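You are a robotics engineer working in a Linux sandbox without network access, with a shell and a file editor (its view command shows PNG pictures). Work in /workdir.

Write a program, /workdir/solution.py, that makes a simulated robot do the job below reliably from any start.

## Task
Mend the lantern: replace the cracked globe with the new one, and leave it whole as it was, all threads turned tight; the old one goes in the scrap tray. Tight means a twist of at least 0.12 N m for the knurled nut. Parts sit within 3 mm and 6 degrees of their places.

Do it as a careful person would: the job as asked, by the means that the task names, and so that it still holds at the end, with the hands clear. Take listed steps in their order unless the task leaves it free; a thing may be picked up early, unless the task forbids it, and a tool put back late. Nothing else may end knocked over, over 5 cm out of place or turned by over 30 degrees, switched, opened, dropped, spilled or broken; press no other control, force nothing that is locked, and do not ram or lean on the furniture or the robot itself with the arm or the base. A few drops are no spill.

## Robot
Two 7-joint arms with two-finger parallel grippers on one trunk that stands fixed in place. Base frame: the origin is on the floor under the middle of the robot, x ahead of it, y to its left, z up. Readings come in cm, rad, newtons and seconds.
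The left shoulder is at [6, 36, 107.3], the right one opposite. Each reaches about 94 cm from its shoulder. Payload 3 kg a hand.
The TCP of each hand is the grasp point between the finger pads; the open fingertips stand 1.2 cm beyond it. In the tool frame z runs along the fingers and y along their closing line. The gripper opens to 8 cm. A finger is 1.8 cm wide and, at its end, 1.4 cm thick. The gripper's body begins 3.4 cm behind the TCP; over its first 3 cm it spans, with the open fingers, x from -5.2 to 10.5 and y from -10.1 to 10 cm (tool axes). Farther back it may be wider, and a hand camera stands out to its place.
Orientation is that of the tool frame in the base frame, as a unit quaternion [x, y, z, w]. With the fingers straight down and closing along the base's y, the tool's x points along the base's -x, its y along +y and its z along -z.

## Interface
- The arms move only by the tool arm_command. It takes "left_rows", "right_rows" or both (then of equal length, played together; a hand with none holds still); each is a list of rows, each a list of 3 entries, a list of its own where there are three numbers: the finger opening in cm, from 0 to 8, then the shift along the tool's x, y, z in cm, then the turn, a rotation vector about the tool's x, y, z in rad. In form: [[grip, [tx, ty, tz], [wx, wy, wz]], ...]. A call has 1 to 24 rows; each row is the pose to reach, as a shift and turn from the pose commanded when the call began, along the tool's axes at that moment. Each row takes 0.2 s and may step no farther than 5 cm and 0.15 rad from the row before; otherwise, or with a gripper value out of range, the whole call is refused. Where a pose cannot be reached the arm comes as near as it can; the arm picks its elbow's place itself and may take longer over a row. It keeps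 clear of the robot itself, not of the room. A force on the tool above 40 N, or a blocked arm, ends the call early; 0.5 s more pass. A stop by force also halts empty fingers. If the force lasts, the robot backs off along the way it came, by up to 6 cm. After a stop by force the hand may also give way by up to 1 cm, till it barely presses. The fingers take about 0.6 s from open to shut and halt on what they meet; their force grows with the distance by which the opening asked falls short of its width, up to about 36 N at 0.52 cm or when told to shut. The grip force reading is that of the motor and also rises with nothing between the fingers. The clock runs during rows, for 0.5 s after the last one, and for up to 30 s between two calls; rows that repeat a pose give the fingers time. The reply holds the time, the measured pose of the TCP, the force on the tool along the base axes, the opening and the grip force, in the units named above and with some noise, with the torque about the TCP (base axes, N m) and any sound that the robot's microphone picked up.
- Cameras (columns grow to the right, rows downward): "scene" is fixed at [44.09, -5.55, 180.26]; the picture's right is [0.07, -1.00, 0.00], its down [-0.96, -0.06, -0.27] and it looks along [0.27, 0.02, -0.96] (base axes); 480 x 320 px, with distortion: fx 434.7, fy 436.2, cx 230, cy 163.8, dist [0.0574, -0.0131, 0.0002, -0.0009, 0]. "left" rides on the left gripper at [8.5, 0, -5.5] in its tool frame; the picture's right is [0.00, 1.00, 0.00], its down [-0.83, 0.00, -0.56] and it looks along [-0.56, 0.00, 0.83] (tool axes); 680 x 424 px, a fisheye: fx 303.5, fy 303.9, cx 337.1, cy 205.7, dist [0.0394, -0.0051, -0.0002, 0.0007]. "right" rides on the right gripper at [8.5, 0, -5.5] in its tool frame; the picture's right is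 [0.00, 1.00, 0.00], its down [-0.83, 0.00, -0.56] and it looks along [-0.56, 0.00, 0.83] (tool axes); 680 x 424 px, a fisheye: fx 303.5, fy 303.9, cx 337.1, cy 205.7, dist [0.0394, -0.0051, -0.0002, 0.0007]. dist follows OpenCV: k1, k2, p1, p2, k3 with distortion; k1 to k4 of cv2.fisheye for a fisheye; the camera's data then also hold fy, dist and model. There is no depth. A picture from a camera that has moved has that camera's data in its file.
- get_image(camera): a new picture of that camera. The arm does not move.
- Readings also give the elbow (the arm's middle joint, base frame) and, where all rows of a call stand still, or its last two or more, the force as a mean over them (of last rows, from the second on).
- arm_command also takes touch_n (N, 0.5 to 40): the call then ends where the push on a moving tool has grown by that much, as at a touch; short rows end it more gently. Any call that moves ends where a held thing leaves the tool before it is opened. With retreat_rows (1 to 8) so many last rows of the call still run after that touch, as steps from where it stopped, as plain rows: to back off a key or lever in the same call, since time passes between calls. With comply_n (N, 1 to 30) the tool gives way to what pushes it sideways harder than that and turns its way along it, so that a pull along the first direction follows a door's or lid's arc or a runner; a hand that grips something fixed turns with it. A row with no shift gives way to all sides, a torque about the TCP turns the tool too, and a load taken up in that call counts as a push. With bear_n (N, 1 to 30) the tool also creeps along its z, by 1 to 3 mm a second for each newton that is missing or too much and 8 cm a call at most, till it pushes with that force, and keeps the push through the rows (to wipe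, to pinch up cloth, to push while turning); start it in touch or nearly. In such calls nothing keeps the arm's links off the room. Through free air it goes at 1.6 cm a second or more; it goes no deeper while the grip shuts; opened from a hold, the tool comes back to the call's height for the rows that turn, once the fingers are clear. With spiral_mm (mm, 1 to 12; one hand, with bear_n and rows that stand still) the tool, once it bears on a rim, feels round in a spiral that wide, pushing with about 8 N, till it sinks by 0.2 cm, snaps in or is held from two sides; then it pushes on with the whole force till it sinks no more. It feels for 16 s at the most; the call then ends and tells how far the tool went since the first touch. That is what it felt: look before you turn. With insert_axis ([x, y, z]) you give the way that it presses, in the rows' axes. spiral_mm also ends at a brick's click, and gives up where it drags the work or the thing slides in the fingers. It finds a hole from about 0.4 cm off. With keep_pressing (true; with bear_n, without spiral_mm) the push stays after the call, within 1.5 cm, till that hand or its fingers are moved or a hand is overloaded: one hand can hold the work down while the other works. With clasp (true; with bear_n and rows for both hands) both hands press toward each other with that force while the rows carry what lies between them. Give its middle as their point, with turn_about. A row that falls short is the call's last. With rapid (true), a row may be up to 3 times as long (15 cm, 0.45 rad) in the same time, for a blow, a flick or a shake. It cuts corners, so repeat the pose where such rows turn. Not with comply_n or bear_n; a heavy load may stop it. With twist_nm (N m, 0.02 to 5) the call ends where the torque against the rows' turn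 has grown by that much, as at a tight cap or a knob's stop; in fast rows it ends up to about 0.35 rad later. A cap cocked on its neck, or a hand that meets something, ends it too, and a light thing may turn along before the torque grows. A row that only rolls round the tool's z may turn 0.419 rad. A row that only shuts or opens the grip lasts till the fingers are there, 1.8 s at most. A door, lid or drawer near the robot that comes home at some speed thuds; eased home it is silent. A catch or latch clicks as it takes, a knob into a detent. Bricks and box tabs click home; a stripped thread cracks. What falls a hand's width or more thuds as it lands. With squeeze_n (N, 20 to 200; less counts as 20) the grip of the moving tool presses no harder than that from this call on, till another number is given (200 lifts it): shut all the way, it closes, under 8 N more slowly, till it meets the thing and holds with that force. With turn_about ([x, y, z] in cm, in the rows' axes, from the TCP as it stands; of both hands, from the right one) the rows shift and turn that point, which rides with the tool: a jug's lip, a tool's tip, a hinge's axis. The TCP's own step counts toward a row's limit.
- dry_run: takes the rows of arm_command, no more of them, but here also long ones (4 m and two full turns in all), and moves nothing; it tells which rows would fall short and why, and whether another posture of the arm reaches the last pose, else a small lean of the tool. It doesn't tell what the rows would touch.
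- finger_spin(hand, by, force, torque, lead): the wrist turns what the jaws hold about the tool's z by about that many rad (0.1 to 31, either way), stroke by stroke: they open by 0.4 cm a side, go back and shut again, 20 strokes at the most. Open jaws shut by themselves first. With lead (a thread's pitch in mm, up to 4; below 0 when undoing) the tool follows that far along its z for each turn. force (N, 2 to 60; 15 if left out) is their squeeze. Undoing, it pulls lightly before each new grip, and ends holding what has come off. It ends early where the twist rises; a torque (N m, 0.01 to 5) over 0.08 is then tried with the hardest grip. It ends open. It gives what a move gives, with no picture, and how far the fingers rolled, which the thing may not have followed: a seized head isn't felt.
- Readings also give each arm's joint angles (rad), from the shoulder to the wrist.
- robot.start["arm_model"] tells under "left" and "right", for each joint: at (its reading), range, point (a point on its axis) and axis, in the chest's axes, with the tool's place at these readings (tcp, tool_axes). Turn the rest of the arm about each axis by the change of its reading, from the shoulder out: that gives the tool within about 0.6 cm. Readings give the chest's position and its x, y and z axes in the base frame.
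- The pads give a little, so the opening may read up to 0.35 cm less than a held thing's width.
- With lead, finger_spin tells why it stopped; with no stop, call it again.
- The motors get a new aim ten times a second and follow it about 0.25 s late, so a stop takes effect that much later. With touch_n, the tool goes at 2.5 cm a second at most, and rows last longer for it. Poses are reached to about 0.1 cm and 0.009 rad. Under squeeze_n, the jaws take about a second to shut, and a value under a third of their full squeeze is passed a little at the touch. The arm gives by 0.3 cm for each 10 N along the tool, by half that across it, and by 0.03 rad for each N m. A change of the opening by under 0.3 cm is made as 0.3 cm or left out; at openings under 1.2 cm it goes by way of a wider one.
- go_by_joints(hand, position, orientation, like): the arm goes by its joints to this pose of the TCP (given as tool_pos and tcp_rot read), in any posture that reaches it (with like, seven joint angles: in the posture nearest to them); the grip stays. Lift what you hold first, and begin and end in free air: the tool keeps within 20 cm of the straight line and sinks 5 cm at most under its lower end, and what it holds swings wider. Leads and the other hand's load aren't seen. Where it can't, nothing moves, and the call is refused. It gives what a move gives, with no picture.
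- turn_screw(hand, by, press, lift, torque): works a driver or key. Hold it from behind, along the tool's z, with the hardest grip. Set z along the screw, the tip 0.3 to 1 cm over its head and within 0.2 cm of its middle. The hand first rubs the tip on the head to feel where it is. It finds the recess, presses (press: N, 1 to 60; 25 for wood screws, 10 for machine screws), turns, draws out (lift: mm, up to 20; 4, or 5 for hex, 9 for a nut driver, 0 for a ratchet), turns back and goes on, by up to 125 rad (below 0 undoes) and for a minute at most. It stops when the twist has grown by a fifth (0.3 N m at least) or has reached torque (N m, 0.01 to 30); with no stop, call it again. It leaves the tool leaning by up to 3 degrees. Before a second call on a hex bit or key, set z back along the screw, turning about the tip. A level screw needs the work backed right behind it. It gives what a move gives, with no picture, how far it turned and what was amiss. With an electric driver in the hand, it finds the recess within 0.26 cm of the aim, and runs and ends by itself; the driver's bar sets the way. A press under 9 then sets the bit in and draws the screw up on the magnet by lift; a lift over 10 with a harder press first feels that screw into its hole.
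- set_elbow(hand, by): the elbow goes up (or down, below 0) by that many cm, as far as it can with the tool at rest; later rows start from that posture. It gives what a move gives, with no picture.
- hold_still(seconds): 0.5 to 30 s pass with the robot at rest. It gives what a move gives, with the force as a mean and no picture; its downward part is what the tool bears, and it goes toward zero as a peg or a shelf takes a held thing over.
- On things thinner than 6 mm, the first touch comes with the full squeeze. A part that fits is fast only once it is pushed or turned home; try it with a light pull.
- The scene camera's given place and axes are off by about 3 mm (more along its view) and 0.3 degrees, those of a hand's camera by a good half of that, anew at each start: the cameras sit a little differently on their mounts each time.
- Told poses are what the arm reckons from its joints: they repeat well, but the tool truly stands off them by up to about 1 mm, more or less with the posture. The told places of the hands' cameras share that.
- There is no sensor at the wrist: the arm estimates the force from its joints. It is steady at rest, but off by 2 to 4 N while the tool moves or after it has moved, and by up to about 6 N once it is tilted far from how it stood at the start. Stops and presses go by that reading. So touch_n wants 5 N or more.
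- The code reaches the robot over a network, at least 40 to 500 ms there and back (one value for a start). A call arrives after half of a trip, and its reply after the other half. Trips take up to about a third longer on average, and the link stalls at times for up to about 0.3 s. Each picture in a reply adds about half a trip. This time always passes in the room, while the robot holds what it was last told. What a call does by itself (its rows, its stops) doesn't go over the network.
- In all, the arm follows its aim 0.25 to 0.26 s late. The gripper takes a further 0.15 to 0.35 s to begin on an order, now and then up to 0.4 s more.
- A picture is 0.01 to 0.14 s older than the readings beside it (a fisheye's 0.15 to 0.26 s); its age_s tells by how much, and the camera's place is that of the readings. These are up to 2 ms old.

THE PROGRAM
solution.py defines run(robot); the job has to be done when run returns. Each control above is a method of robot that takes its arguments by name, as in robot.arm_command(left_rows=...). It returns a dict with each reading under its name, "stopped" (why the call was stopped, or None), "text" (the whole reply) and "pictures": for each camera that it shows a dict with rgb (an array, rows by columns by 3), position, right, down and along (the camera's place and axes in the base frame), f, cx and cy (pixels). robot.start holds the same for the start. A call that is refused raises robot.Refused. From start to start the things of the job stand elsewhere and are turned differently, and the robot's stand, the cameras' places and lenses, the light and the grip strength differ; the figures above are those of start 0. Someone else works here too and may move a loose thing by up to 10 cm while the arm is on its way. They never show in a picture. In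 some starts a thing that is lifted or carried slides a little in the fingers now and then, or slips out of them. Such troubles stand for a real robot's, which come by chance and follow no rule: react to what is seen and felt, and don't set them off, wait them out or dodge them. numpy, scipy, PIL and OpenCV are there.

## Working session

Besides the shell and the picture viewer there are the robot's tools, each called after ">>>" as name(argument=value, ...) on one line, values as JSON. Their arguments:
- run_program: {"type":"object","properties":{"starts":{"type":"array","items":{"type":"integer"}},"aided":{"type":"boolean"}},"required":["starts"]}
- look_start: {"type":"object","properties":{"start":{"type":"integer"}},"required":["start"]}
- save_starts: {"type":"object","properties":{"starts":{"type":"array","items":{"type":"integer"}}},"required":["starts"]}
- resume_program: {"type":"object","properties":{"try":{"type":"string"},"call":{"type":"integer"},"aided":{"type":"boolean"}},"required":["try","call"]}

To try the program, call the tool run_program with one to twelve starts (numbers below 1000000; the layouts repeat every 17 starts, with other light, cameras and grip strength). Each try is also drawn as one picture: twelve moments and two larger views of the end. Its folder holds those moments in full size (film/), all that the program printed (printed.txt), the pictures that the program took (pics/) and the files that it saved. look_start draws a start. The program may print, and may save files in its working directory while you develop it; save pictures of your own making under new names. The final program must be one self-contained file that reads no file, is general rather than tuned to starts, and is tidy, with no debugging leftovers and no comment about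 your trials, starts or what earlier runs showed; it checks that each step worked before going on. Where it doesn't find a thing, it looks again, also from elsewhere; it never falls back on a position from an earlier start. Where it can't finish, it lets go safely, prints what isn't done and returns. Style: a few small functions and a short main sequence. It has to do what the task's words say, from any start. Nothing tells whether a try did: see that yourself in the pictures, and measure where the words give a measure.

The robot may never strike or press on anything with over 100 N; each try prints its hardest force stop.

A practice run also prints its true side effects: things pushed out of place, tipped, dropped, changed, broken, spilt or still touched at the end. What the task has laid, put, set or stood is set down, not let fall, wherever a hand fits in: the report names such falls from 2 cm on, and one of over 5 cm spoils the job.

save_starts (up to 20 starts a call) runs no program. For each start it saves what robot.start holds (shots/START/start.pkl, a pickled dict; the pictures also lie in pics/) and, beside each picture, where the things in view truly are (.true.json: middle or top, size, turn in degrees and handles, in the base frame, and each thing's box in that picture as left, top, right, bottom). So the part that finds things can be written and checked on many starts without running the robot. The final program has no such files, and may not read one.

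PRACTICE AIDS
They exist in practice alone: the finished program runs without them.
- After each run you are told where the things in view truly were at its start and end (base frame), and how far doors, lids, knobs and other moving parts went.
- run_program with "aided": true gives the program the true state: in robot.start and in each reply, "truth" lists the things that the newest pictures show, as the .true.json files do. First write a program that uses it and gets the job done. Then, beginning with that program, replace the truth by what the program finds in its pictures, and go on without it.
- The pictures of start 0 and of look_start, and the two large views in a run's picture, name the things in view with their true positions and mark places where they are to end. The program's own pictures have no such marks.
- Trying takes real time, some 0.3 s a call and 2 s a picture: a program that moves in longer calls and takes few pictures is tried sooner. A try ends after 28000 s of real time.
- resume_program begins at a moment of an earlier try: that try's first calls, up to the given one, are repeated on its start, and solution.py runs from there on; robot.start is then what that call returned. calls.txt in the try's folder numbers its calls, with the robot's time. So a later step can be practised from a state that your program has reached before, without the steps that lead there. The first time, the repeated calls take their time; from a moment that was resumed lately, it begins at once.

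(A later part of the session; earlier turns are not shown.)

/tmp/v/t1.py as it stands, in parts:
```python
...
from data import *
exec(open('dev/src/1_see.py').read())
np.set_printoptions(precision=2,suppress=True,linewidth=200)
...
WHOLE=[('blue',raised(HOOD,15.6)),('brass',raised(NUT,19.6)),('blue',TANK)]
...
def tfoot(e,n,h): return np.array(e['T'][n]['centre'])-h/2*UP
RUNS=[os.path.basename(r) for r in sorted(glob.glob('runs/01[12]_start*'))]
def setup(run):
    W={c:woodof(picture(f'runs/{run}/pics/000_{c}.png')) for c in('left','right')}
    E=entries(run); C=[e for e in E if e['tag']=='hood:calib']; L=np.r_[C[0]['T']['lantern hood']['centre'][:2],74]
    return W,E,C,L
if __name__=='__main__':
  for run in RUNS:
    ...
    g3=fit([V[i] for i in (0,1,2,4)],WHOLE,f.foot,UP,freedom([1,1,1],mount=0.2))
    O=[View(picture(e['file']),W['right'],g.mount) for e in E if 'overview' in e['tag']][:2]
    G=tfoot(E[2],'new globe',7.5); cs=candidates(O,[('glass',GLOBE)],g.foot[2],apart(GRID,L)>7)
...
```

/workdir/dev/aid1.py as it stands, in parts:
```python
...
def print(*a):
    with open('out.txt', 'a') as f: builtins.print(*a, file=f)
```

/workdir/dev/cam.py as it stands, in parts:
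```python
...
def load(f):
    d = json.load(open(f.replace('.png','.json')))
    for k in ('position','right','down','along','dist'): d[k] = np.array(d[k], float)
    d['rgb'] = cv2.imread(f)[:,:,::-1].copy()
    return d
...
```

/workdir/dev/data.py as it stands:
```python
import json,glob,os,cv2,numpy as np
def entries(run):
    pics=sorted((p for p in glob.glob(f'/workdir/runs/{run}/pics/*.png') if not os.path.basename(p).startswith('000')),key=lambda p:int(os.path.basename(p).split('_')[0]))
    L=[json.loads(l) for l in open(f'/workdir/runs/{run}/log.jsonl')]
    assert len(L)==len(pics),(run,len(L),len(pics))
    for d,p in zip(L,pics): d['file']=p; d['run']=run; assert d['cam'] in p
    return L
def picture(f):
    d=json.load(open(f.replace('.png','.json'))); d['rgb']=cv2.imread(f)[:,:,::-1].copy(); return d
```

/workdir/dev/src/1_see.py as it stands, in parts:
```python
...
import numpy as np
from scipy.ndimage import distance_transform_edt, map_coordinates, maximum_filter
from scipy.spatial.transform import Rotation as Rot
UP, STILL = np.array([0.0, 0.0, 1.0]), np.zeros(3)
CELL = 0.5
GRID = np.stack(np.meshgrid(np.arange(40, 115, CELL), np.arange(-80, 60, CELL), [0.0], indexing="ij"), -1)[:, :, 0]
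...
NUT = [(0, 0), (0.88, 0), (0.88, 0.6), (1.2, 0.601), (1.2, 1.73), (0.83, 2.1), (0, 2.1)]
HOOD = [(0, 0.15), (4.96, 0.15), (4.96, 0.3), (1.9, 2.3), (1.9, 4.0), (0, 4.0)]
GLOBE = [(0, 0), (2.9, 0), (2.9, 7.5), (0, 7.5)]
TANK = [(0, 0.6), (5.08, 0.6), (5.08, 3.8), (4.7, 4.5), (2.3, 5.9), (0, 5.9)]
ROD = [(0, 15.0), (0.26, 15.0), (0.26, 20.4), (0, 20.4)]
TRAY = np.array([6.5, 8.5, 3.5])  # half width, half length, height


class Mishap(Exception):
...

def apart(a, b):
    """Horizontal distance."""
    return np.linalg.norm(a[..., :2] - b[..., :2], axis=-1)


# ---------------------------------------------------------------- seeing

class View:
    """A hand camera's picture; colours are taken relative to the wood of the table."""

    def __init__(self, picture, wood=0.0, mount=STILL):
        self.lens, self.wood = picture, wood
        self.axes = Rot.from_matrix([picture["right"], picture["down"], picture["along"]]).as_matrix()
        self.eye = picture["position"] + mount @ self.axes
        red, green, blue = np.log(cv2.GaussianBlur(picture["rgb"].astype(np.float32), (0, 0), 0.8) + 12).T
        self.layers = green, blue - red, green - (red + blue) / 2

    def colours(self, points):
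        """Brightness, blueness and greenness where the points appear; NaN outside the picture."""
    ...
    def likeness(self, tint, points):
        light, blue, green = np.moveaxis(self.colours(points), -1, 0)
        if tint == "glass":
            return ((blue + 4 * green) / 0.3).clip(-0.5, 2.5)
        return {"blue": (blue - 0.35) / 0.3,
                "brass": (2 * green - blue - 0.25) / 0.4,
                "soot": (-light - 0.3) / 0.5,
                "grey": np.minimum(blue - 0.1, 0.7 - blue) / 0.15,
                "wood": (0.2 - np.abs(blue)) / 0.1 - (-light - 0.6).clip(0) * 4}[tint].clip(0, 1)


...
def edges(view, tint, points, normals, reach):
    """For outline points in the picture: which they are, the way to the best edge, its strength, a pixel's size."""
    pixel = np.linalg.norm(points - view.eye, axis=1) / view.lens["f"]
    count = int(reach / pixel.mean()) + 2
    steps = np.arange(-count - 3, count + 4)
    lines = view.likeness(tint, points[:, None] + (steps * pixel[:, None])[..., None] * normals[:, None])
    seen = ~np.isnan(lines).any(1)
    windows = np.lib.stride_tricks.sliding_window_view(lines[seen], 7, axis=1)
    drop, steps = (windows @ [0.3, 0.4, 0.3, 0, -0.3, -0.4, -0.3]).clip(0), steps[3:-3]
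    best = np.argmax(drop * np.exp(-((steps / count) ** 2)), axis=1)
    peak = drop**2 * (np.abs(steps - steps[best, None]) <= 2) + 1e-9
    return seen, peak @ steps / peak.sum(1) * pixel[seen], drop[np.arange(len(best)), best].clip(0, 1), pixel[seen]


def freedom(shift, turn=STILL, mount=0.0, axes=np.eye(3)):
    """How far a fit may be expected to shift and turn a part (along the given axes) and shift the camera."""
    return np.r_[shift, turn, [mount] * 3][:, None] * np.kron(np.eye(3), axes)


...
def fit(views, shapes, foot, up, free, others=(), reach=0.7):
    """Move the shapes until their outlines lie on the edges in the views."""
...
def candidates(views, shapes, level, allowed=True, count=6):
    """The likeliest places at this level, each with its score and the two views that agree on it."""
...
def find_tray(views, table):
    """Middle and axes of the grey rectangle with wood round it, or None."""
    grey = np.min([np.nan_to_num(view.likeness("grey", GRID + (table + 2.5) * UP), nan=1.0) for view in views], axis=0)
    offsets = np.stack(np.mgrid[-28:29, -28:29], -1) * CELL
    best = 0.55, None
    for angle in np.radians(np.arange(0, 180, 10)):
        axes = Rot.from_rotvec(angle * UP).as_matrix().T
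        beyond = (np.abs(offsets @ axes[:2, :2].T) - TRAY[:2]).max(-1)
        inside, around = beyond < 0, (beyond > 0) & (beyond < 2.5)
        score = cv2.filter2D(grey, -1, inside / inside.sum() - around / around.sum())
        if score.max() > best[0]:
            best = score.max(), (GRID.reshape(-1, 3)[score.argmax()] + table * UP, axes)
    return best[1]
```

View /tmp/v/a.png

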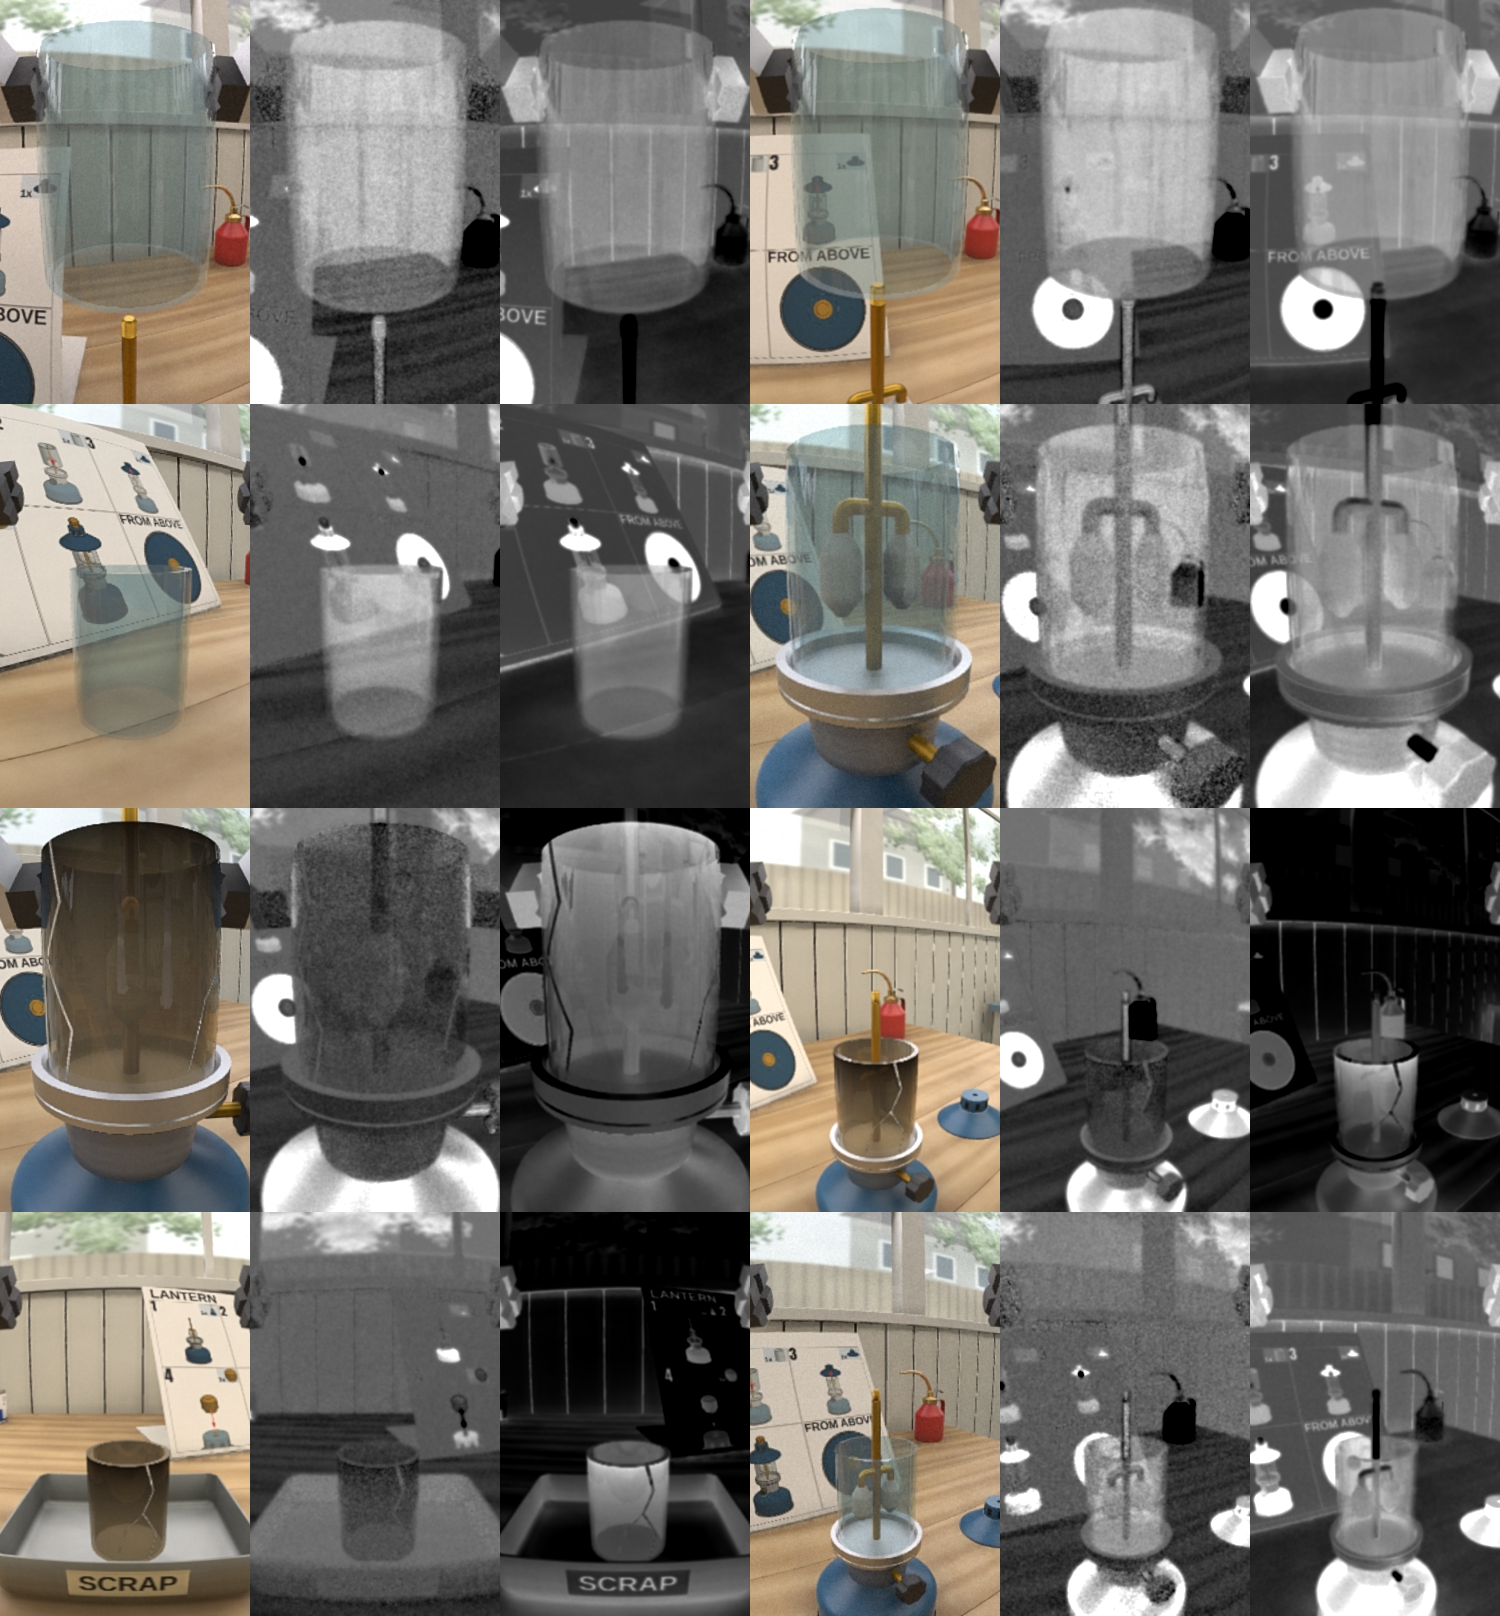

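```bash
cd /workdir; cat > /tmp/v/t3.py <<'E'
src=open('/tmp/v/t1.py').read().split("if __name__")[0]
exec(src)
import itertools
from multiprocessing import Pool
code=open('dev/src/1_see.py').read()
code=code.replace('''return ((blue + 4 * green) / 0.3).clip(-0.5, 2.5)''','''return ((PAR[0]*blue + PAR[1] * green + PAR[2]*light) / PAR[3]).clip(-PAR[6], 5)''').replace('''/ view.lens["f"]\n    count''','''/ view.lens["f"]\n    pixel=np.maximum(pixel,PAR[4])\n    count''')
exec(code)
name=sys.argv[1]; CASES=[]
PAR=[1,4,0,.3,0,2.9,.5]
import os
if not os.path.exists('/tmp/v/cal.pkl'):
    cal={}
    for run in RUNS:
        W,E,C,L=setup(run)
        V=[View(picture(e['file']),W['right']) for e in C+[e for e in E if 'overview' in e['tag']][:2]]
        g=fit(V,WHOLE,L+.2,UP,freedom([1,1,1],mount=0.2)); g=fit(V,WHOLE,g.foot,UP,freedom([1,1,1],mount=0.2),reach=.4); cal[run]=(g.foot,g.mount)
    pickle.dump(cal,open('/tmp/v/cal.pkl','wb'))
cal=pickle.load(open('/tmp/v/cal.pkl','rb'))
for run in RUNS:
    W,E,C,L=setup(run); dz=(cal[run][0][2]-74)*UP
    for e in E:
        if e['cam']=='right' and e['tag'].startswith(name) and 'overview' not in e['tag'] and e['T'][name]['tilt']<3 and 'lift1' not in e['tag'] and 'touch' not in e['tag']:
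            R=Rot.from_quat(e['rot']); hd=Rot.from_euler('z',np.arctan2(*np.cross(R.apply([0,1,0]),UP)[1::-1]))
            CASES.append((View(picture(e['file']),W['right'],cal[run][1]),tfoot(e,name,7.5)+dz,'held' in e['tag'],hd,run[4:]+':%d'%e['n']))
def ev(par):
    global PAR; PAR=par; rng=np.random.default_rng(0); r=par[5]; sh=[('glass',[(0,0),(r,0),(r,7.5),(0,7.5)])]; o=[]
    for v,F,held,hd,n in CASES:
        a=rng.uniform(0,7); d=np.array([np.cos(a),np.sin(a),0])
        fr=freedom([.3,.3,.3],[.03,.03,0]) if held else freedom([.5,.5,.05])
        f=fit([v],sh,F+0.3*d,UP,fr); m=fit([v],sh,F+4*d,UP,fr)
        o.append(np.r_[hd.inv().apply(f.foot-F),f.support,m.support,held])
    o=np.array(o); s=str(par)
    for h in(1,0):
        a=o[o[:,5]==h]; s+='\n   %s mean %s sd %s max %s sup %s false %s'%(h,a[:,:3].mean(0),a[:,:3].std(0),np.abs(a[:,:3]-a[:,:3].mean(0)).max(0),np.percentile(a[:,3],[0,5,50]),np.percentile(a[:,4],[95,100]))
    return s
for s in Pool(2).map(ev,eval(sys.argv[2])): print(s)
E
time python3 /tmp/v/t3.py "new globe" "[[1,4,0,.3,0,2.9,.5],[1,4,0,.25,.1,2.85,5],[1,0,0,.15,.1,2.85,5],[1,2,-.2,.25,.1,2.85,5],[1,2,-.2,.25,.15,2.8,5],[1,0,-.5,.3,.1,2.85,5],[1,2,0,.2,.07,2.85,5],[1,2,0,.2,.15,2.8,5]]"; python3 /tmp/v/t3.py "cracked globe" "[[0,0,-1,.5,0,2.9,5],[0,0,-1,.5,.1,2.85,5],[0,0,-1,.7,.1,2.85,5],[-1,0,-1,.7,.1,2.85,5]]"
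```

```text
[1, 4, 0, 0.3, 0, 2.9, 0.5]
   1 mean [-0.02 -0.01  0.08] sd [0.15 0.07 0.07] max [0.71 0.3  0.25] sup [0.23 0.3  0.4 ] false [0.25 0.32]
   0 mean [0.19 0.02 0.01] sd [0.24 0.09 0.02] max [0.64 0.22 0.04] sup [0.16 0.2  0.3 ] false [0.19 0.25]
[1, 4, 0, 0.25, 0.1, 2.85, 5]
   1 mean [-0.01 -0.04  0.08] sd [0.13 0.06 0.06] max [0.36 0.17 0.15] sup [0.46 0.52 0.61] false [0.31 0.42]
   0 mean [ 0.31 -0.01  0.01] sd [0.18 0.07 0.01] max [0.49 0.16 0.04] sup [0.33 0.39 0.53] false [0.29 0.38]
[1, 0, 0, 0.15, 0.1, 2.85, 5]
   1 mean [-0.03 -0.03  0.04] sd [0.14 0.07 0.09] max [0.39 0.19 0.35] sup [0.39 0.4  0.52] false [0.37 0.42]
   0 mean [ 0.26 -0.01  0.01] sd [0.19 0.1  0.01] max [0.41 0.23 0.03] sup [0.3  0.38 0.5 ] false [0.35 0.37]
[1, 2, -0.2, 0.25, 0.1, 2.85, 5]
   1 mean [-0.01 -0.04  0.08] sd [0.13 0.07 0.07] max [0.35 0.23 0.16] sup [0.44 0.46 0.55] false [0.32 0.39]
   0 mean [ 0.29 -0.01  0.01] sd [0.19 0.08 0.01] max [0.49 0.18 0.04] sup [0.32 0.39 0.52] false [0.3  0.35]
[1, 2, -0.2, 0.25, 0.15, 2.8, 5]
   1 mean [ 0.02 -0.06  0.03] sd [0.13 0.07 0.09] max [0.37 0.16 0.27] sup [0.39 0.5  0.6 ] false [0.32 0.36]
   0 mean [ 0.24 -0.02  0.  ] sd [0.16 0.07 0.01] max [0.43 0.16 0.03] sup [0.41 0.5  0.65] false [0.34 0.41]
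[1, 0, -0.5, 0.3, 0.1, 2.85, 5]
   1 mean [ 0.03 -0.04  0.05] sd [0.13 0.08 0.09] max [0.38 0.26 0.26] sup [0.33 0.36 0.44] false [0.27 0.3 ]
   0 mean [ 0.25 -0.01  0.  ] sd [0.23 0.08 0.01] max [0.8  0.2  0.03] sup [0.31 0.34 0.45] false [0.27 0.33]
[1, 2, 0, 0.2, 0.07, 2.85, 5]
   1 mean [-0.06 -0.02  0.08] sd [0.13 0.07 0.07] max [0.36 0.23 0.19] sup [0.45 0.5  0.58] false [0.34 0.47]
   0 mean [0.2  0.   0.02] sd [0.21 0.09 0.02] max [0.5  0.21 0.04] sup [0.33 0.35 0.45] false [0.34 0.38]
[1, 2, 0, 0.2, 0.15, 2.8, 5]
   1 mean [ 0.   -0.06  0.02] sd [0.14 0.07 0.09] max [0.37 0.16 0.22] sup [0.37 0.49 0.64] false [0.36 0.49]
   0 mean [ 0.23 -0.01  0.  ] sd [0.16 0.07 0.01] max [0.37 0.18 0.03] sup [0.39 0.47 0.63] false [0.37 0.44]
[0, 0, -1, 0.5, 0, 2.9, 5]
   1 mean [ 0.04 -0.03  0.1 ] sd [0.23 0.07 0.11] max [0.51 0.21 0.32] sup [0.41 0.43 0.63] false [0.25 0.28]
   0 mean [ 0.22 -0.02  0.02] sd [0.37 0.07 0.03] max [0.85 0.17 0.08] sup [0.31 0.39 0.49] false [0.26 0.38]
[0, 0, -1, 0.5, 0.1, 2.85, 5]
   1 mean [ 0.03 -0.03  0.12] sd [0.15 0.06 0.08] max [0.36 0.15 0.22] sup [0.44 0.49 0.73] false [0.3 0.4]
   0 mean [ 0.11 -0.02  0.01] sd [0.32 0.06 0.01] max [0.65 0.15 0.04] sup [0.46 0.48 0.56] false [0.34 0.42]
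[0, 0, -1, 0.7, 0.1, 2.85, 5]
   1 mean [ 0.   -0.03  0.11] sd [0.13 0.06 0.07] max [0.33 0.16 0.19] sup [0.4  0.44 0.62] false [0.26 0.32]
   0 mean [ 0.03 -0.02  0.01] sd [0.26 0.06 0.01] max [0.58 0.14 0.03] sup [0.37 0.4  0.51] false [0.31 0.38]
[-1, 0, -1, 0.7, 0.1, 2.85, 5]
   1 mean [ 0.07 -0.04  0.14] sd [0.16 0.06 0.09] max [0.41 0.15 0.22] sup [0.52 0.55 0.73] false [0.29 0.36]
   0 mean [ 0.18 -0.03  0.01] sd [0.34 0.06 0.01] max [0.65 0.13 0.04] sup [0.43 0.48 0.57] false [0.33 0.43]
real	0m23.279s
user	0m33.963s
sys	0m0.487s
```

```bash
cd /workdir; grep -c "by joints" runs/01[12]_*/out.txt | tr '\n' ' '; grep -h "by joints" runs/012_*/out.txt | head -5 | cut -c1-250; grep -h "^put\|^fit" runs/012_*/out.txt | awk '{print $1,$2,$NF}' | sort | awk '{a[$1" "$2]=a[$1" "$2]" "$3} END{for(k in a) print k,a[k]}'; python3 - <<'E'
import json,glob
for s in (0,12,5):
    f=glob.glob(f'shots/{s}/**/*scene*.true.json',recursive=True)[0]
    d=json.load(open(f)); d=d if isinstance(d,list) else d.get('things',d)
    for t in d:
        if s==0 or 'lea' in t['name'] or 'gas lantern'==t['name'] or 'sheet' in t['name'] or 'card' in t['name']: print(s,{k:v for k,v in t.items() if k!='box'})
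E
cat > /tmp/v/t4.py <<'E'
exec(open('/tmp/v/t1.py').read().split("if __name__")[0])
from scipy.ndimage import label
ims=[]
for run in RUNS:
    W,E,C,L=setup(run)
    V=[View(picture(e['file']),W['right']) for e in C+[e for e in E if 'overview' in e['tag']][:2]]+[View(picture(f'runs/{run}/pics/000_{c}.png'),W[c]) for c in W]
    wood=np.max([cv2.GaussianBlur(np.nan_to_num(v.likeness('wood',GRID+74*UP)),(0,0),1.5) for v in V],axis=0)>0.7
    lab=label(wood)[0]; bare=lab==np.bincount(lab[wood]).argmax()
    hull=cv2.fillConvexPoly(np.zeros(bare.shape,np.uint8),cv2.convexHull(cv2.findNonZero(bare.astype(np.uint8))),1)>0
    tall=distance_transform_edt(distance_transform_edt(hull&~bare)*CELL<3.5)*CELL<=3.5
    im=np.zeros(bare.shape+(3,),np.uint8); im[wood]=(0,90,90); im[hull]=(90,90,90); im[bare]=(80,160,220); im[tall]=(255,80,0)
    for n in('new globe','gas lantern','scrap tray'):
        p=(np.array(E[3]['T'][n]['centre'][:2])-GRID[0,0,:2])/CELL; cv2.circle(im,(int(p[1]),int(p[0])),6,(0,0,255),1)
    ims.append(cv2.resize(im[::-1,::-1],None,fx=1.7,fy=1.7))
cv2.imwrite('/tmp/v/a.png',np.vstack([np.hstack(ims[i:i+3]) for i in range(0,15,3)]))
E
python3 /tmp/v/t4.py
```

```text
runs/012_start0/out.txt:3 runs/012_start1/out.txt:5 runs/012_start10/out.txt:1 runs/012_start11/out.txt:4 runs/012_start13/out.txt:3 runs/012_start14/out.txt:3 runs/012_start2/out.txt:5 runs/012_start4/out.txt:3 runs/012_start6/out.txt:5 runs/012_start7/out.txt:3 runs/012_start8/out.txt:3 runs/012_start9/out.txt:5 by joints [ 72.99 -19.02 102.98] [ 64. -38. 103.] [-0.312  0.593  0.728  1.492 -0.407  1.215 -3.466] [-0.01  0.14 -0.03  2.01  0.    1.   -0.04]
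by joints [ 64.21 -13.97 102.9 ] [ 64.24307417 -13.94418651 103.        ] [ 0.557  0.147 -0.099  2.124 -1.1    0.703  1.799] [ 1.52  0.3  -1.13  2.16 -0.8   0.53  1.64]
by joints [ 73.03 -28.02 102.92] [ 73. -28. 103.] [ 0.538  0.471 -0.508  1.588  0.246  1.145 -0.026] [ 0.03  0.42  0.11  1.59 -0.05  1.13  0.15]
by joints [ 72.86 -14.03 103.02] [ 64. -33. 103.] [-0.218  0.639  0.723  1.421 -0.428  1.241 -3.389] [ 0.02  0.14  0.04  2.   -0.01  1.    0.06]
by joints [ 63.67 -10.57 102.98] [ 63.49817875 -10.54161989 103.        ] [ 0.571  0.147 -0.093  2.133 -1.15   0.597  1.751] [ 1.57  0.31 -1.15  2.18 -0.81  0.41  1.55]
fit nut  0.61] 0.62] 0.63] 0.63] 0.65] 0.69] 0.71] 0.83] 1.08] ] ]
fit new  -0.01] -0.01] -0.02] -0.02] -0.02] -0.03] -0.04] -0.05] 0.01] 0.05] 0.08]
put nut  -0.01] -0.03] -0.04] -0.04] -0.05] -0.05] -0.05] -0.07] -0.08] -0.08] ]
put hood  -0.01] -0.02] -0.02] -0.02] -0.03] -0.04] -0.04] -0.07] -0.07] -0.11] ]
fit hood  -0.01] -0.03] 0.02] 0.02] 0.02] 0.03] 0.03] 0.03] 0.07] 0.1] ]
put cracked  -0.01] -0.01] -0.02] -0.04] -0.06] 0.01] 0.04] 0.05] 0.12] ] ]
0 {'name': 'new globe', 'centre': [68.1, -4.5, 77.7], 'size': [5.8, 5.8, 7.5], 'yaw': -153.0, 'tilt': 0, 'foot_top_z': [74.0, 81.5]}
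0 {'name': 'lantern hood', 'centre': [73.0, -19.0, 91.6], 'size': [10.0, 10.0, 4.0], 'yaw': -90.0, 'tilt': 0, 'foot_top_z': [89.6, 93.6], 'handles': [[73.0, -19.0, 92.7]]}
0 {'name': 'knurled nut', 'centre': [73.0, -19.0, 94.7], 'size': [2.5, 2.5, 2.1], 'yaw': -90.0, 'tilt': 0, 'foot_top_z': [93.6, 95.7]}
0 {'name': 'cracked globe', 'centre': [73.0, -19.0, 86.6], 'size': [5.8, 5.8, 7.5], 'yaw': -90.0, 'tilt': 0, 'foot_top_z': [82.9, 90.4]}
0 {'name': 'scrap tray', 'top': [73.0, 17.0, 74.4], 'size': [16.4, 12.4], 'yaw': -90.0}
0 {'name': 'scrap tray', 'centre': [73.0, 17.0, 75.7], 'size': [17.0, 13.0, 3.5], 'yaw': -90.0, 'tilt': 0, 'foot_top_z': [74.0, 77.5]}
0 {'name': 'gas lantern valve knob', 'centre': [68.4, -19.0, 81.2], 'handles': [[68.3, -19.0, 81.2]], 'moves': 'turns', 'axis': [-1.0, 0.0, 0.0], 'pivot': [70.4, -19.0, 81.2], 'now': 0.0, 'shut_open': [0.0, 180.0]}
```

View /tmp/v/a.png

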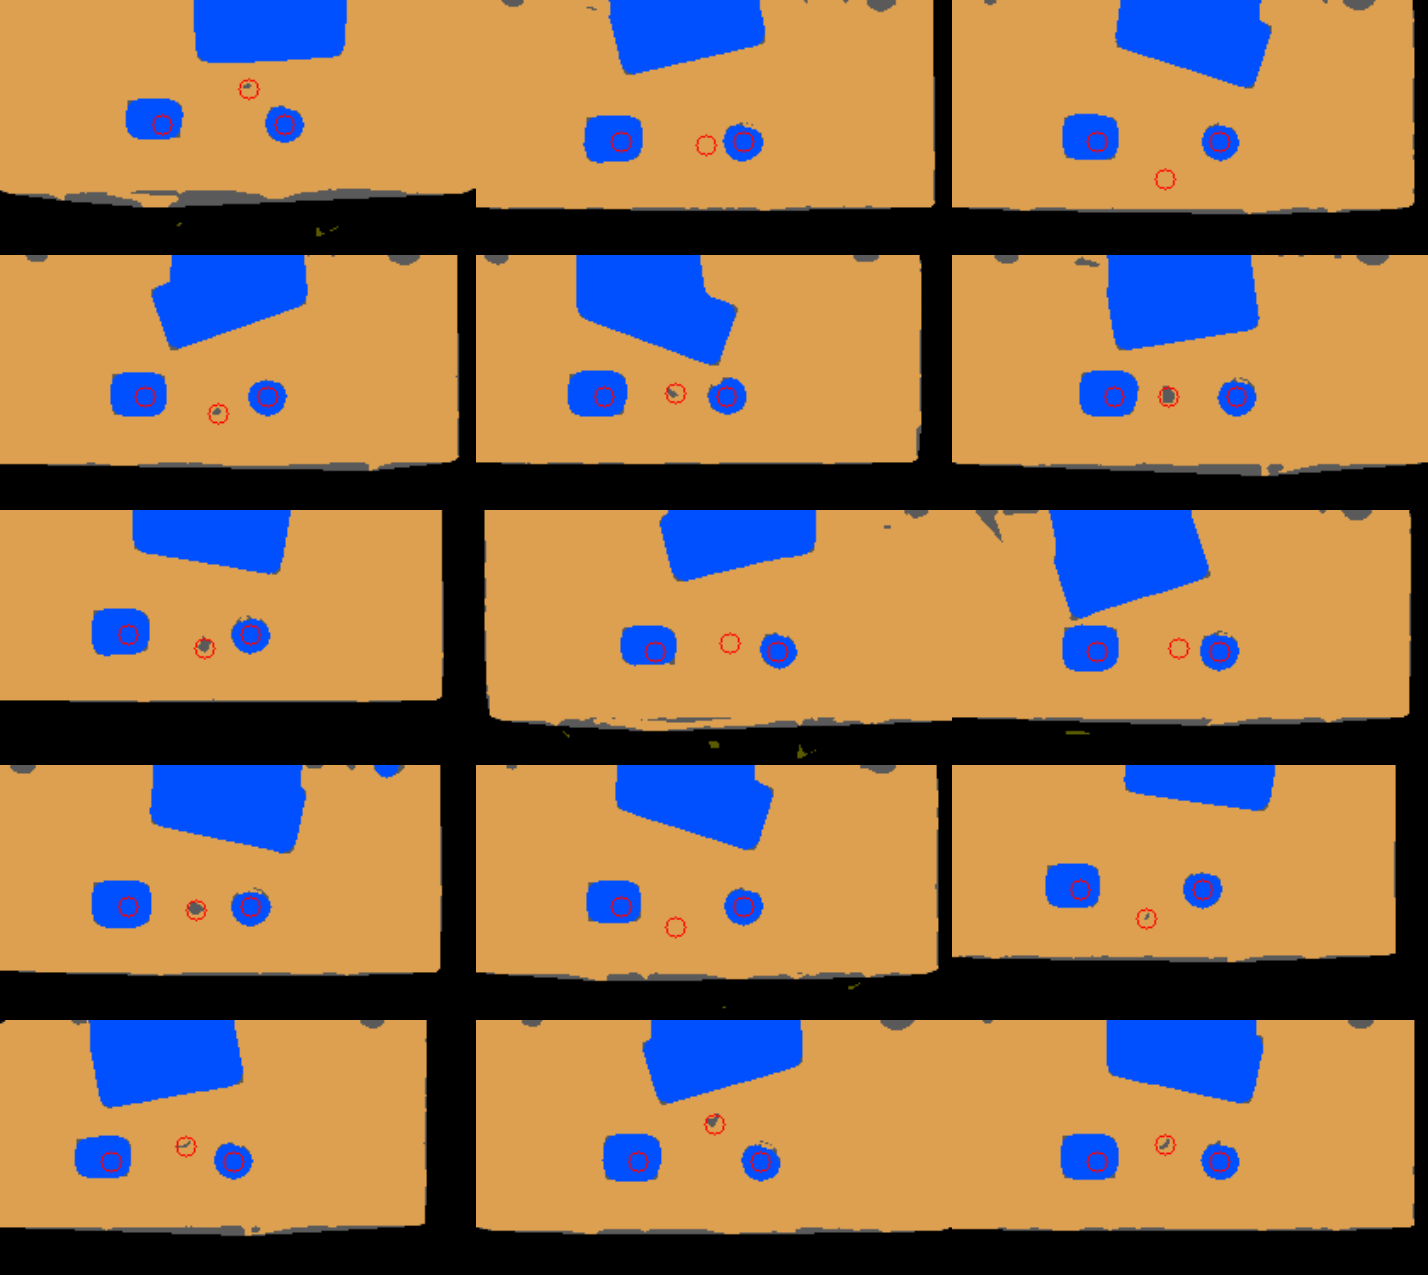

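```bash
cd /workdir; python3 - <<'E'
s=open('dev/src/1_see.py').read()
s=s.replace("from scipy.ndimage import distance_transform_edt, map_coordinates, maximum_filter","from scipy.ndimage import distance_transform_edt, label, map_coordinates, maximum_filter")
s=s.replace("GLOBE = [(0, 0), (2.9, 0), (2.9, 7.5), (0, 7.5)]","GLOBE = [(0, 0), (2.8, 0), (2.8, 7.5), (0, 7.5)]")
s=s.replace("TRAY = np.array([6.5, 8.5, 3.5])  # half width, half length, height\n","TRAY = np.array([6.5, 8.5, 3.5])  # half width, half length, height\nMATCH = 0.33  # the least support for which a part counts as seen\n")
s=s.replace('''        if tint == "glass":
            return ((blue + 4 * green) / 0.3).clip(-0.5, 2.5)
''','''        if tint in ("glass", "soot"):
            return (blue + 4 * green) / 0.25 if tint == "glass" else -light / 0.7
''').replace('''                "soot": (-light - 0.3) / 0.5,
''','')
s=s.replace('''    pixel = np.linalg.norm(points - view.eye, axis=1) / view.lens["f"]
''','''    pixel = (np.linalg.norm(points - view.eye, axis=1) / view.lens["f"]).clip(0.1 if tint in ("glass", "soot") else 0)
''')
s=s.replace('''def apart(a, b):
    """Horizontal distance."""
    return np.linalg.norm(a[..., :2] - b[..., :2], axis=-1)
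''','''def apart(a, b):
    """Horizontal distance."""
    return np.linalg.norm(a[..., :2] - b[..., :2], axis=-1)


def tilt(up):
    """Degrees from the vertical."""
    return np.degrees(np.arccos(up[..., 2].clip(-1, 1)))


def at_height(points, z):
    return points + (z - points[..., 2])[..., None] * UP


def combinations(*values):
    return [axis.ravel() for axis in np.meshgrid(*values)]
''')
s=s.replace("(table + 2.5) * UP","(table + 3.3) * UP")
s+='''

def depth_in(region):
    """How far each cell of the grid lies inside the region."""
    return distance_transform_edt(np.pad(region, 1))[1:-1, 1:-1] * CELL


def map_table(views, table):
    """The cells that are table top, the bare ones, and those under something bulky."""
    wood = [cv2.GaussianBlur(np.nan_to_num(view.likeness("wood", GRID + table * UP)), (0, 0), 1.5) for view in views]
    patches = label(np.max(wood, axis=0) > 0.7)[0]
    bare = (patches == np.bincount(patches[patches > 0], minlength=1).argmax()).astype(np.uint8)
    top = cv2.fillConvexPoly(np.zeros_like(bare), cv2.convexHull(cv2.findNonZero(bare)), 1) > 0
    return top, bare > 0, distance_transform_edt(depth_in(top > bare) < 3.5) * CELL <= 3.5
'''
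open('dev/src/1_see.py','w').write(s)
E
cat > /tmp/v/t5.py <<'E'
exec(open('/tmp/v/t1.py').read().split("if __name__")[0])
cal=pickle.load(open('/tmp/v/cal.pkl','rb'))
for run in RUNS:
    W,E,C,L=setup(run); z=cal[run][0][2]
    mk=lambda e:View(picture(e['file']),W['right'],cal[run][1])
    O=[mk(e) for e in E if 'overview' in e['tag']][:2]
    top,bare,big=map_table([mk(e) for e in C]+O,z)
    G=tfoot(E[2],'new globe',7.5); s=run[4:]
    for tint,prof,name in (('glass',GLOBE,'new globe'),('soot',GLOBE,None),('brass',NUT,None),('blue',HOOD,None)):
        cs=candidates(O,[(tint,prof)],z,(depth_in(top)>2)&(depth_in(~big)>2),count=4)
        fs=[fit(x[2],[(tint,prof)],x[1],UP,freedom([1,1,.05]),reach=1.0) for x in cs]
        s+=' |%s '%tint+' '.join('(%.0f %.2f %.2f)'%(apart(a.foot,G),x[0],a.support) for a,x in zip(fs,cs))
    t=find_tray(O,z)
    print(s,(t[0]-L-[0,36,0])[:2])
for run,ns in (('012_start0',(208,210,212,218,231,233,235,238,242,256)),('012_start6',(238,240,242)),('012_start4',None),('012_start9',None),('012_start1',None)):
    W,E,C,L=setup(run); o=[]
    for e in E:
        if (e['n'] in ns if ns else e['tag'].startswith('nut:') and 'overview' not in e['tag']) and e['T']['knurled nut']['tilt'] in(0,180):
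            v=View(picture(e['file']),W['right'],cal[run][1]); c=v.colours(tfoot(e,'knurled nut',-2.1)[None]+(cal[run][0][2]-74)*UP)[0]
            o.append('%d:%.1f/%.1f'%(e['T']['knurled nut']['tilt'],c[0],c[1]))
    print(run,*o)
E
python3 /tmp/v/t5.py
```

```text
start12 |glass (23 0.71 0.06) (11 0.59 0.15) (70 0.42 0.05) (2 0.41 0.24) |soot (52 0.57 0.11) (18 0.47 0.06) (22 0.47 0.04) (28 0.46 0.06) |brass  |blue (10 0.25 0.01) (11 0.25 0.01) (10 0.25 0.01) (9 0.25 0.03) [0. 0.]
start3 |glass (0 0.78 0.51) (66 0.78 0.15) (0 0.70 0.52) (17 0.60 0.04) |soot (62 0.80 0.22) (18 0.46 0.04) (15 0.44 0.04) (21 0.42 0.06) |brass  |blue (67 0.76 0.07) (15 0.25 0.01) (18 0.25 0.05) (18 0.25 0.06) [0. 0.]
start5 |glass (68 0.67 0.16) (14 0.61 0.05) (0 0.53 0.40) (26 0.53 0.13) |soot (72 0.65 0.18) (15 0.46 0.06) (18 0.46 0.06) (10 0.34 0.04) |brass  |blue (69 0.58 0.08) (26 0.25 0.01) (29 0.25 0.04) (29 0.25 0.04) [0. 0.]
start0 |glass (14 0.74 0.07) (67 0.72 0.17) (0 0.63 0.40) (75 0.58 0.09) |soot (67 0.71 0.21) (16 0.44 0.04) (11 0.44 0.04) (17 0.39 0.05) |brass  |blue (67 0.62 0.06) (20 0.25 0.01) (23 0.25 0.05) (23 0.25 0.06) [0. 0.]
start1 |glass (0 0.86 0.43) (62 0.77 0.19) (14 0.75 0.07) (56 0.67 0.14) |soot (64 0.71 0.22) (13 0.44 0.04) (12 0.42 0.04) (52 0.35 0.06) |brass  |blue (63 0.72 0.06) (17 0.25 0.01) (17 0.25 0.01) (22 0.11 0.03) [0. 0.]
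start10 |glass (0 0.85 0.44) (0 0.81 0.44) (58 0.80 0.17) (9 0.70 0.04) |soot (69 0.73 0.22) (8 0.43 0.04) (8 0.41 0.05) (14 0.40 0.05) |brass  |blue (59 0.75 0.07) (22 0.25 0.01) (21 0.25 0.01) (23 0.25 0.04) [0. 0.]
start11 |glass (0 0.74 0.46) (15 0.68 0.06) (19 0.60 0.14) (0 0.58 0.45) |soot (62 0.56 0.12) (15 0.43 0.06) (11 0.38 0.04) (19 0.35 0.06) |brass  |blue (19 0.25 0.01) (18 0.25 0.01) (19 0.25 0.01) (20 0.25 0.02) [0. 0.]
start13 |glass (0 0.93 0.39) (16 0.68 0.04) (59 0.65 0.14) (31 0.55 0.11) |soot (62 0.60 0.17) (28 0.54 0.06) (14 0.43 0.05) (20 0.40 0.05) |brass  |blue (63 0.49 0.08) (15 0.25 0.01) (15 0.25 0.01) (16 0.25 0.02) [0. 0.]
start14 |glass (0 0.87 0.51) (17 0.66 0.04) (15 0.51 0.14) (16 0.47 0.11) |soot (62 0.77 0.23) (17 0.50 0.06) (15 0.46 0.04) (17 0.36 0.10) |brass  |blue (14 0.25 0.01) (14 0.25 0.01) (18 0.25 0.05) (18 0.25 0.07) [0. 0.]
start2 |glass (0 0.88 0.52) (62 0.78 0.15) (12 0.66 0.04) (57 0.57 0.15) |soot (66 0.78 0.23) (63 0.58 0.11) (17 0.51 0.06) (13 0.45 0.04) |brass  |blue (63 0.68 0.06) (19 0.25 0.01) (18 0.25 0.01) (21 0.25 0.04) [0. 0.]
start4 |glass (0 0.72 0.44) (0 0.72 0.45) (63 0.66 0.14) (58 0.54 0.14) |soot (71 0.69 0.19) (14 0.44 0.05) (11 0.39 0.05) (54 0.32 0.06) |brass  |blue (64 0.63 0.07) (25 0.25 0.01) (25 0.25 0.01) (25 0.25 0.01) [0. 0.]
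start6 |glass (12 0.70 0.05) (0 0.62 0.42) (38 0.62 0.11) (0 0.60 0.42) |soot (67 0.57 0.11) (9 0.47 0.04) (17 0.46 0.04) (59 0.34 0.07) |brass  |blue (24 0.25 0.01) (25 0.25 0.01) (24 0.25 0.01) (27 0.25 0.05) [0. 0.]
start7 |glass (0 0.90 0.49) (0 0.86 0.49) (17 0.64 0.04) (15 0.51 0.14) |soot (61 0.76 0.22) (22 0.47 0.05) (14 0.46 0.05) (15 0.43 0.04) |brass  |blue (62 0.57 0.06) (14 0.25 0.01) (15 0.25 0.01) (14 0.25 0.01) [0.  0.5]
start8 |glass (57 0.77 0.15) (21 0.68 0.05) (68 0.56 0.25) (15 0.54 0.14) |soot (58 0.73 0.20) (15 0.46 0.04) (20 0.41 0.04) (22 0.38 0.06) |brass  |blue (58 0.69 0.07) (14 0.25 0.01) (13 0.25 0.04) (13 0.25 0.05) [0. 0.]
start9 |glass (0 0.88 0.47) (16 0.71 0.06) (58 0.65 0.15) (68 0.53 0.06) |soot (63 0.77 0.22) (12 0.46 0.05) (14 0.43 0.03) (20 0.33 0.04) |brass  |blue (59 0.59 0.08) (19 0.24 0.05) (16 0.22 0.01) (22 0.11 0.01) [0. 0.]
012_start0 0:0.4/-0.5 0:0.3/-0.6 0:-0.0/-0.5 0:0.1/-0.5 180:-1.7/-1.1 180:-2.3/-0.5 180:-2.3/-0.2 180:-2.4/-0.1 180:-2.0/-0.7 180:-2.1/-0.5
012_start6
012_start4 0:0.2/-0.4 0:0.3/-0.4 0:0.0/-0.4 0:0.1/-0.4 0:-0.1/-0.5 0:-0.2/-0.5 0:-0.1/-0.5 0:0.3/-0.4 0:0.3/-0.5 0:0.3/-0.5 0:-0.1/-0.5 0:-0.1/-0.5 0:-0.1/-0.5 0:0.1/-0.4 0:0.2/-0.4 0:0.1/-0.4 0:0.1/-0.4 0:0.3/-0.3 0:0.2/-0.4 0:0.2/-0.5 0:0.1/-0.4 0:0.1/-0.4 0:0.1/-0.4 0:0.2/-0.3 0:0.2/-0.7
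012_start9 0:0.3/-0.7 0:0.2/-0.6 0:0.1/-0.4 0:0.1/-0.4 0:-0.1/-0.5 0:0.3/-0.7 0:0.2/-0.7 0:0.2/-0.7 0:-0.1/-0.5 0:-0.1/-0.5 0:-0.1/-0.5 0:0.1/-0.4 0:0.1/-0.4 0:0.1/-0.4 0:0.0/-0.4 0:0.0/-0.4 0:0.2/-0.4 0:0.3/-0.7 0:0.2/-0.6 0:0.1/-0.4 0:0.1/-0.4 0:0.2/-0.4 0:0.1/-0.4 0:0.0/-0.7
012_start1 0:0.4/-0.6 0:0.4/-0.6 0:0.3/-0.5 0:0.3/-0.5 0:-0.0/-0.5 0:-0.1/-0.6 0:0.3/-0.4 0:0.2/-0.5 0:0.1/-0.5 0:0.4/-0.6 0:0.4/-0.6 0:0.2/-0.7 0:0.0/-0.5 0:0.2/-0.5 0:0.1/-0.5 0:0.3/-0.4 0:0.3/-0.4 0:0.3/-0.4 0:0.3/-0.5 0:0.2/-0.5 0:0.3/-0.4 0:0.4/-0.6 0:0.4/-0.6 0:0.3/-0.5 0:0.3/-0.4 0:0.3/-0.4 0:0.2/-0.4 0:0.3/-0.7
```

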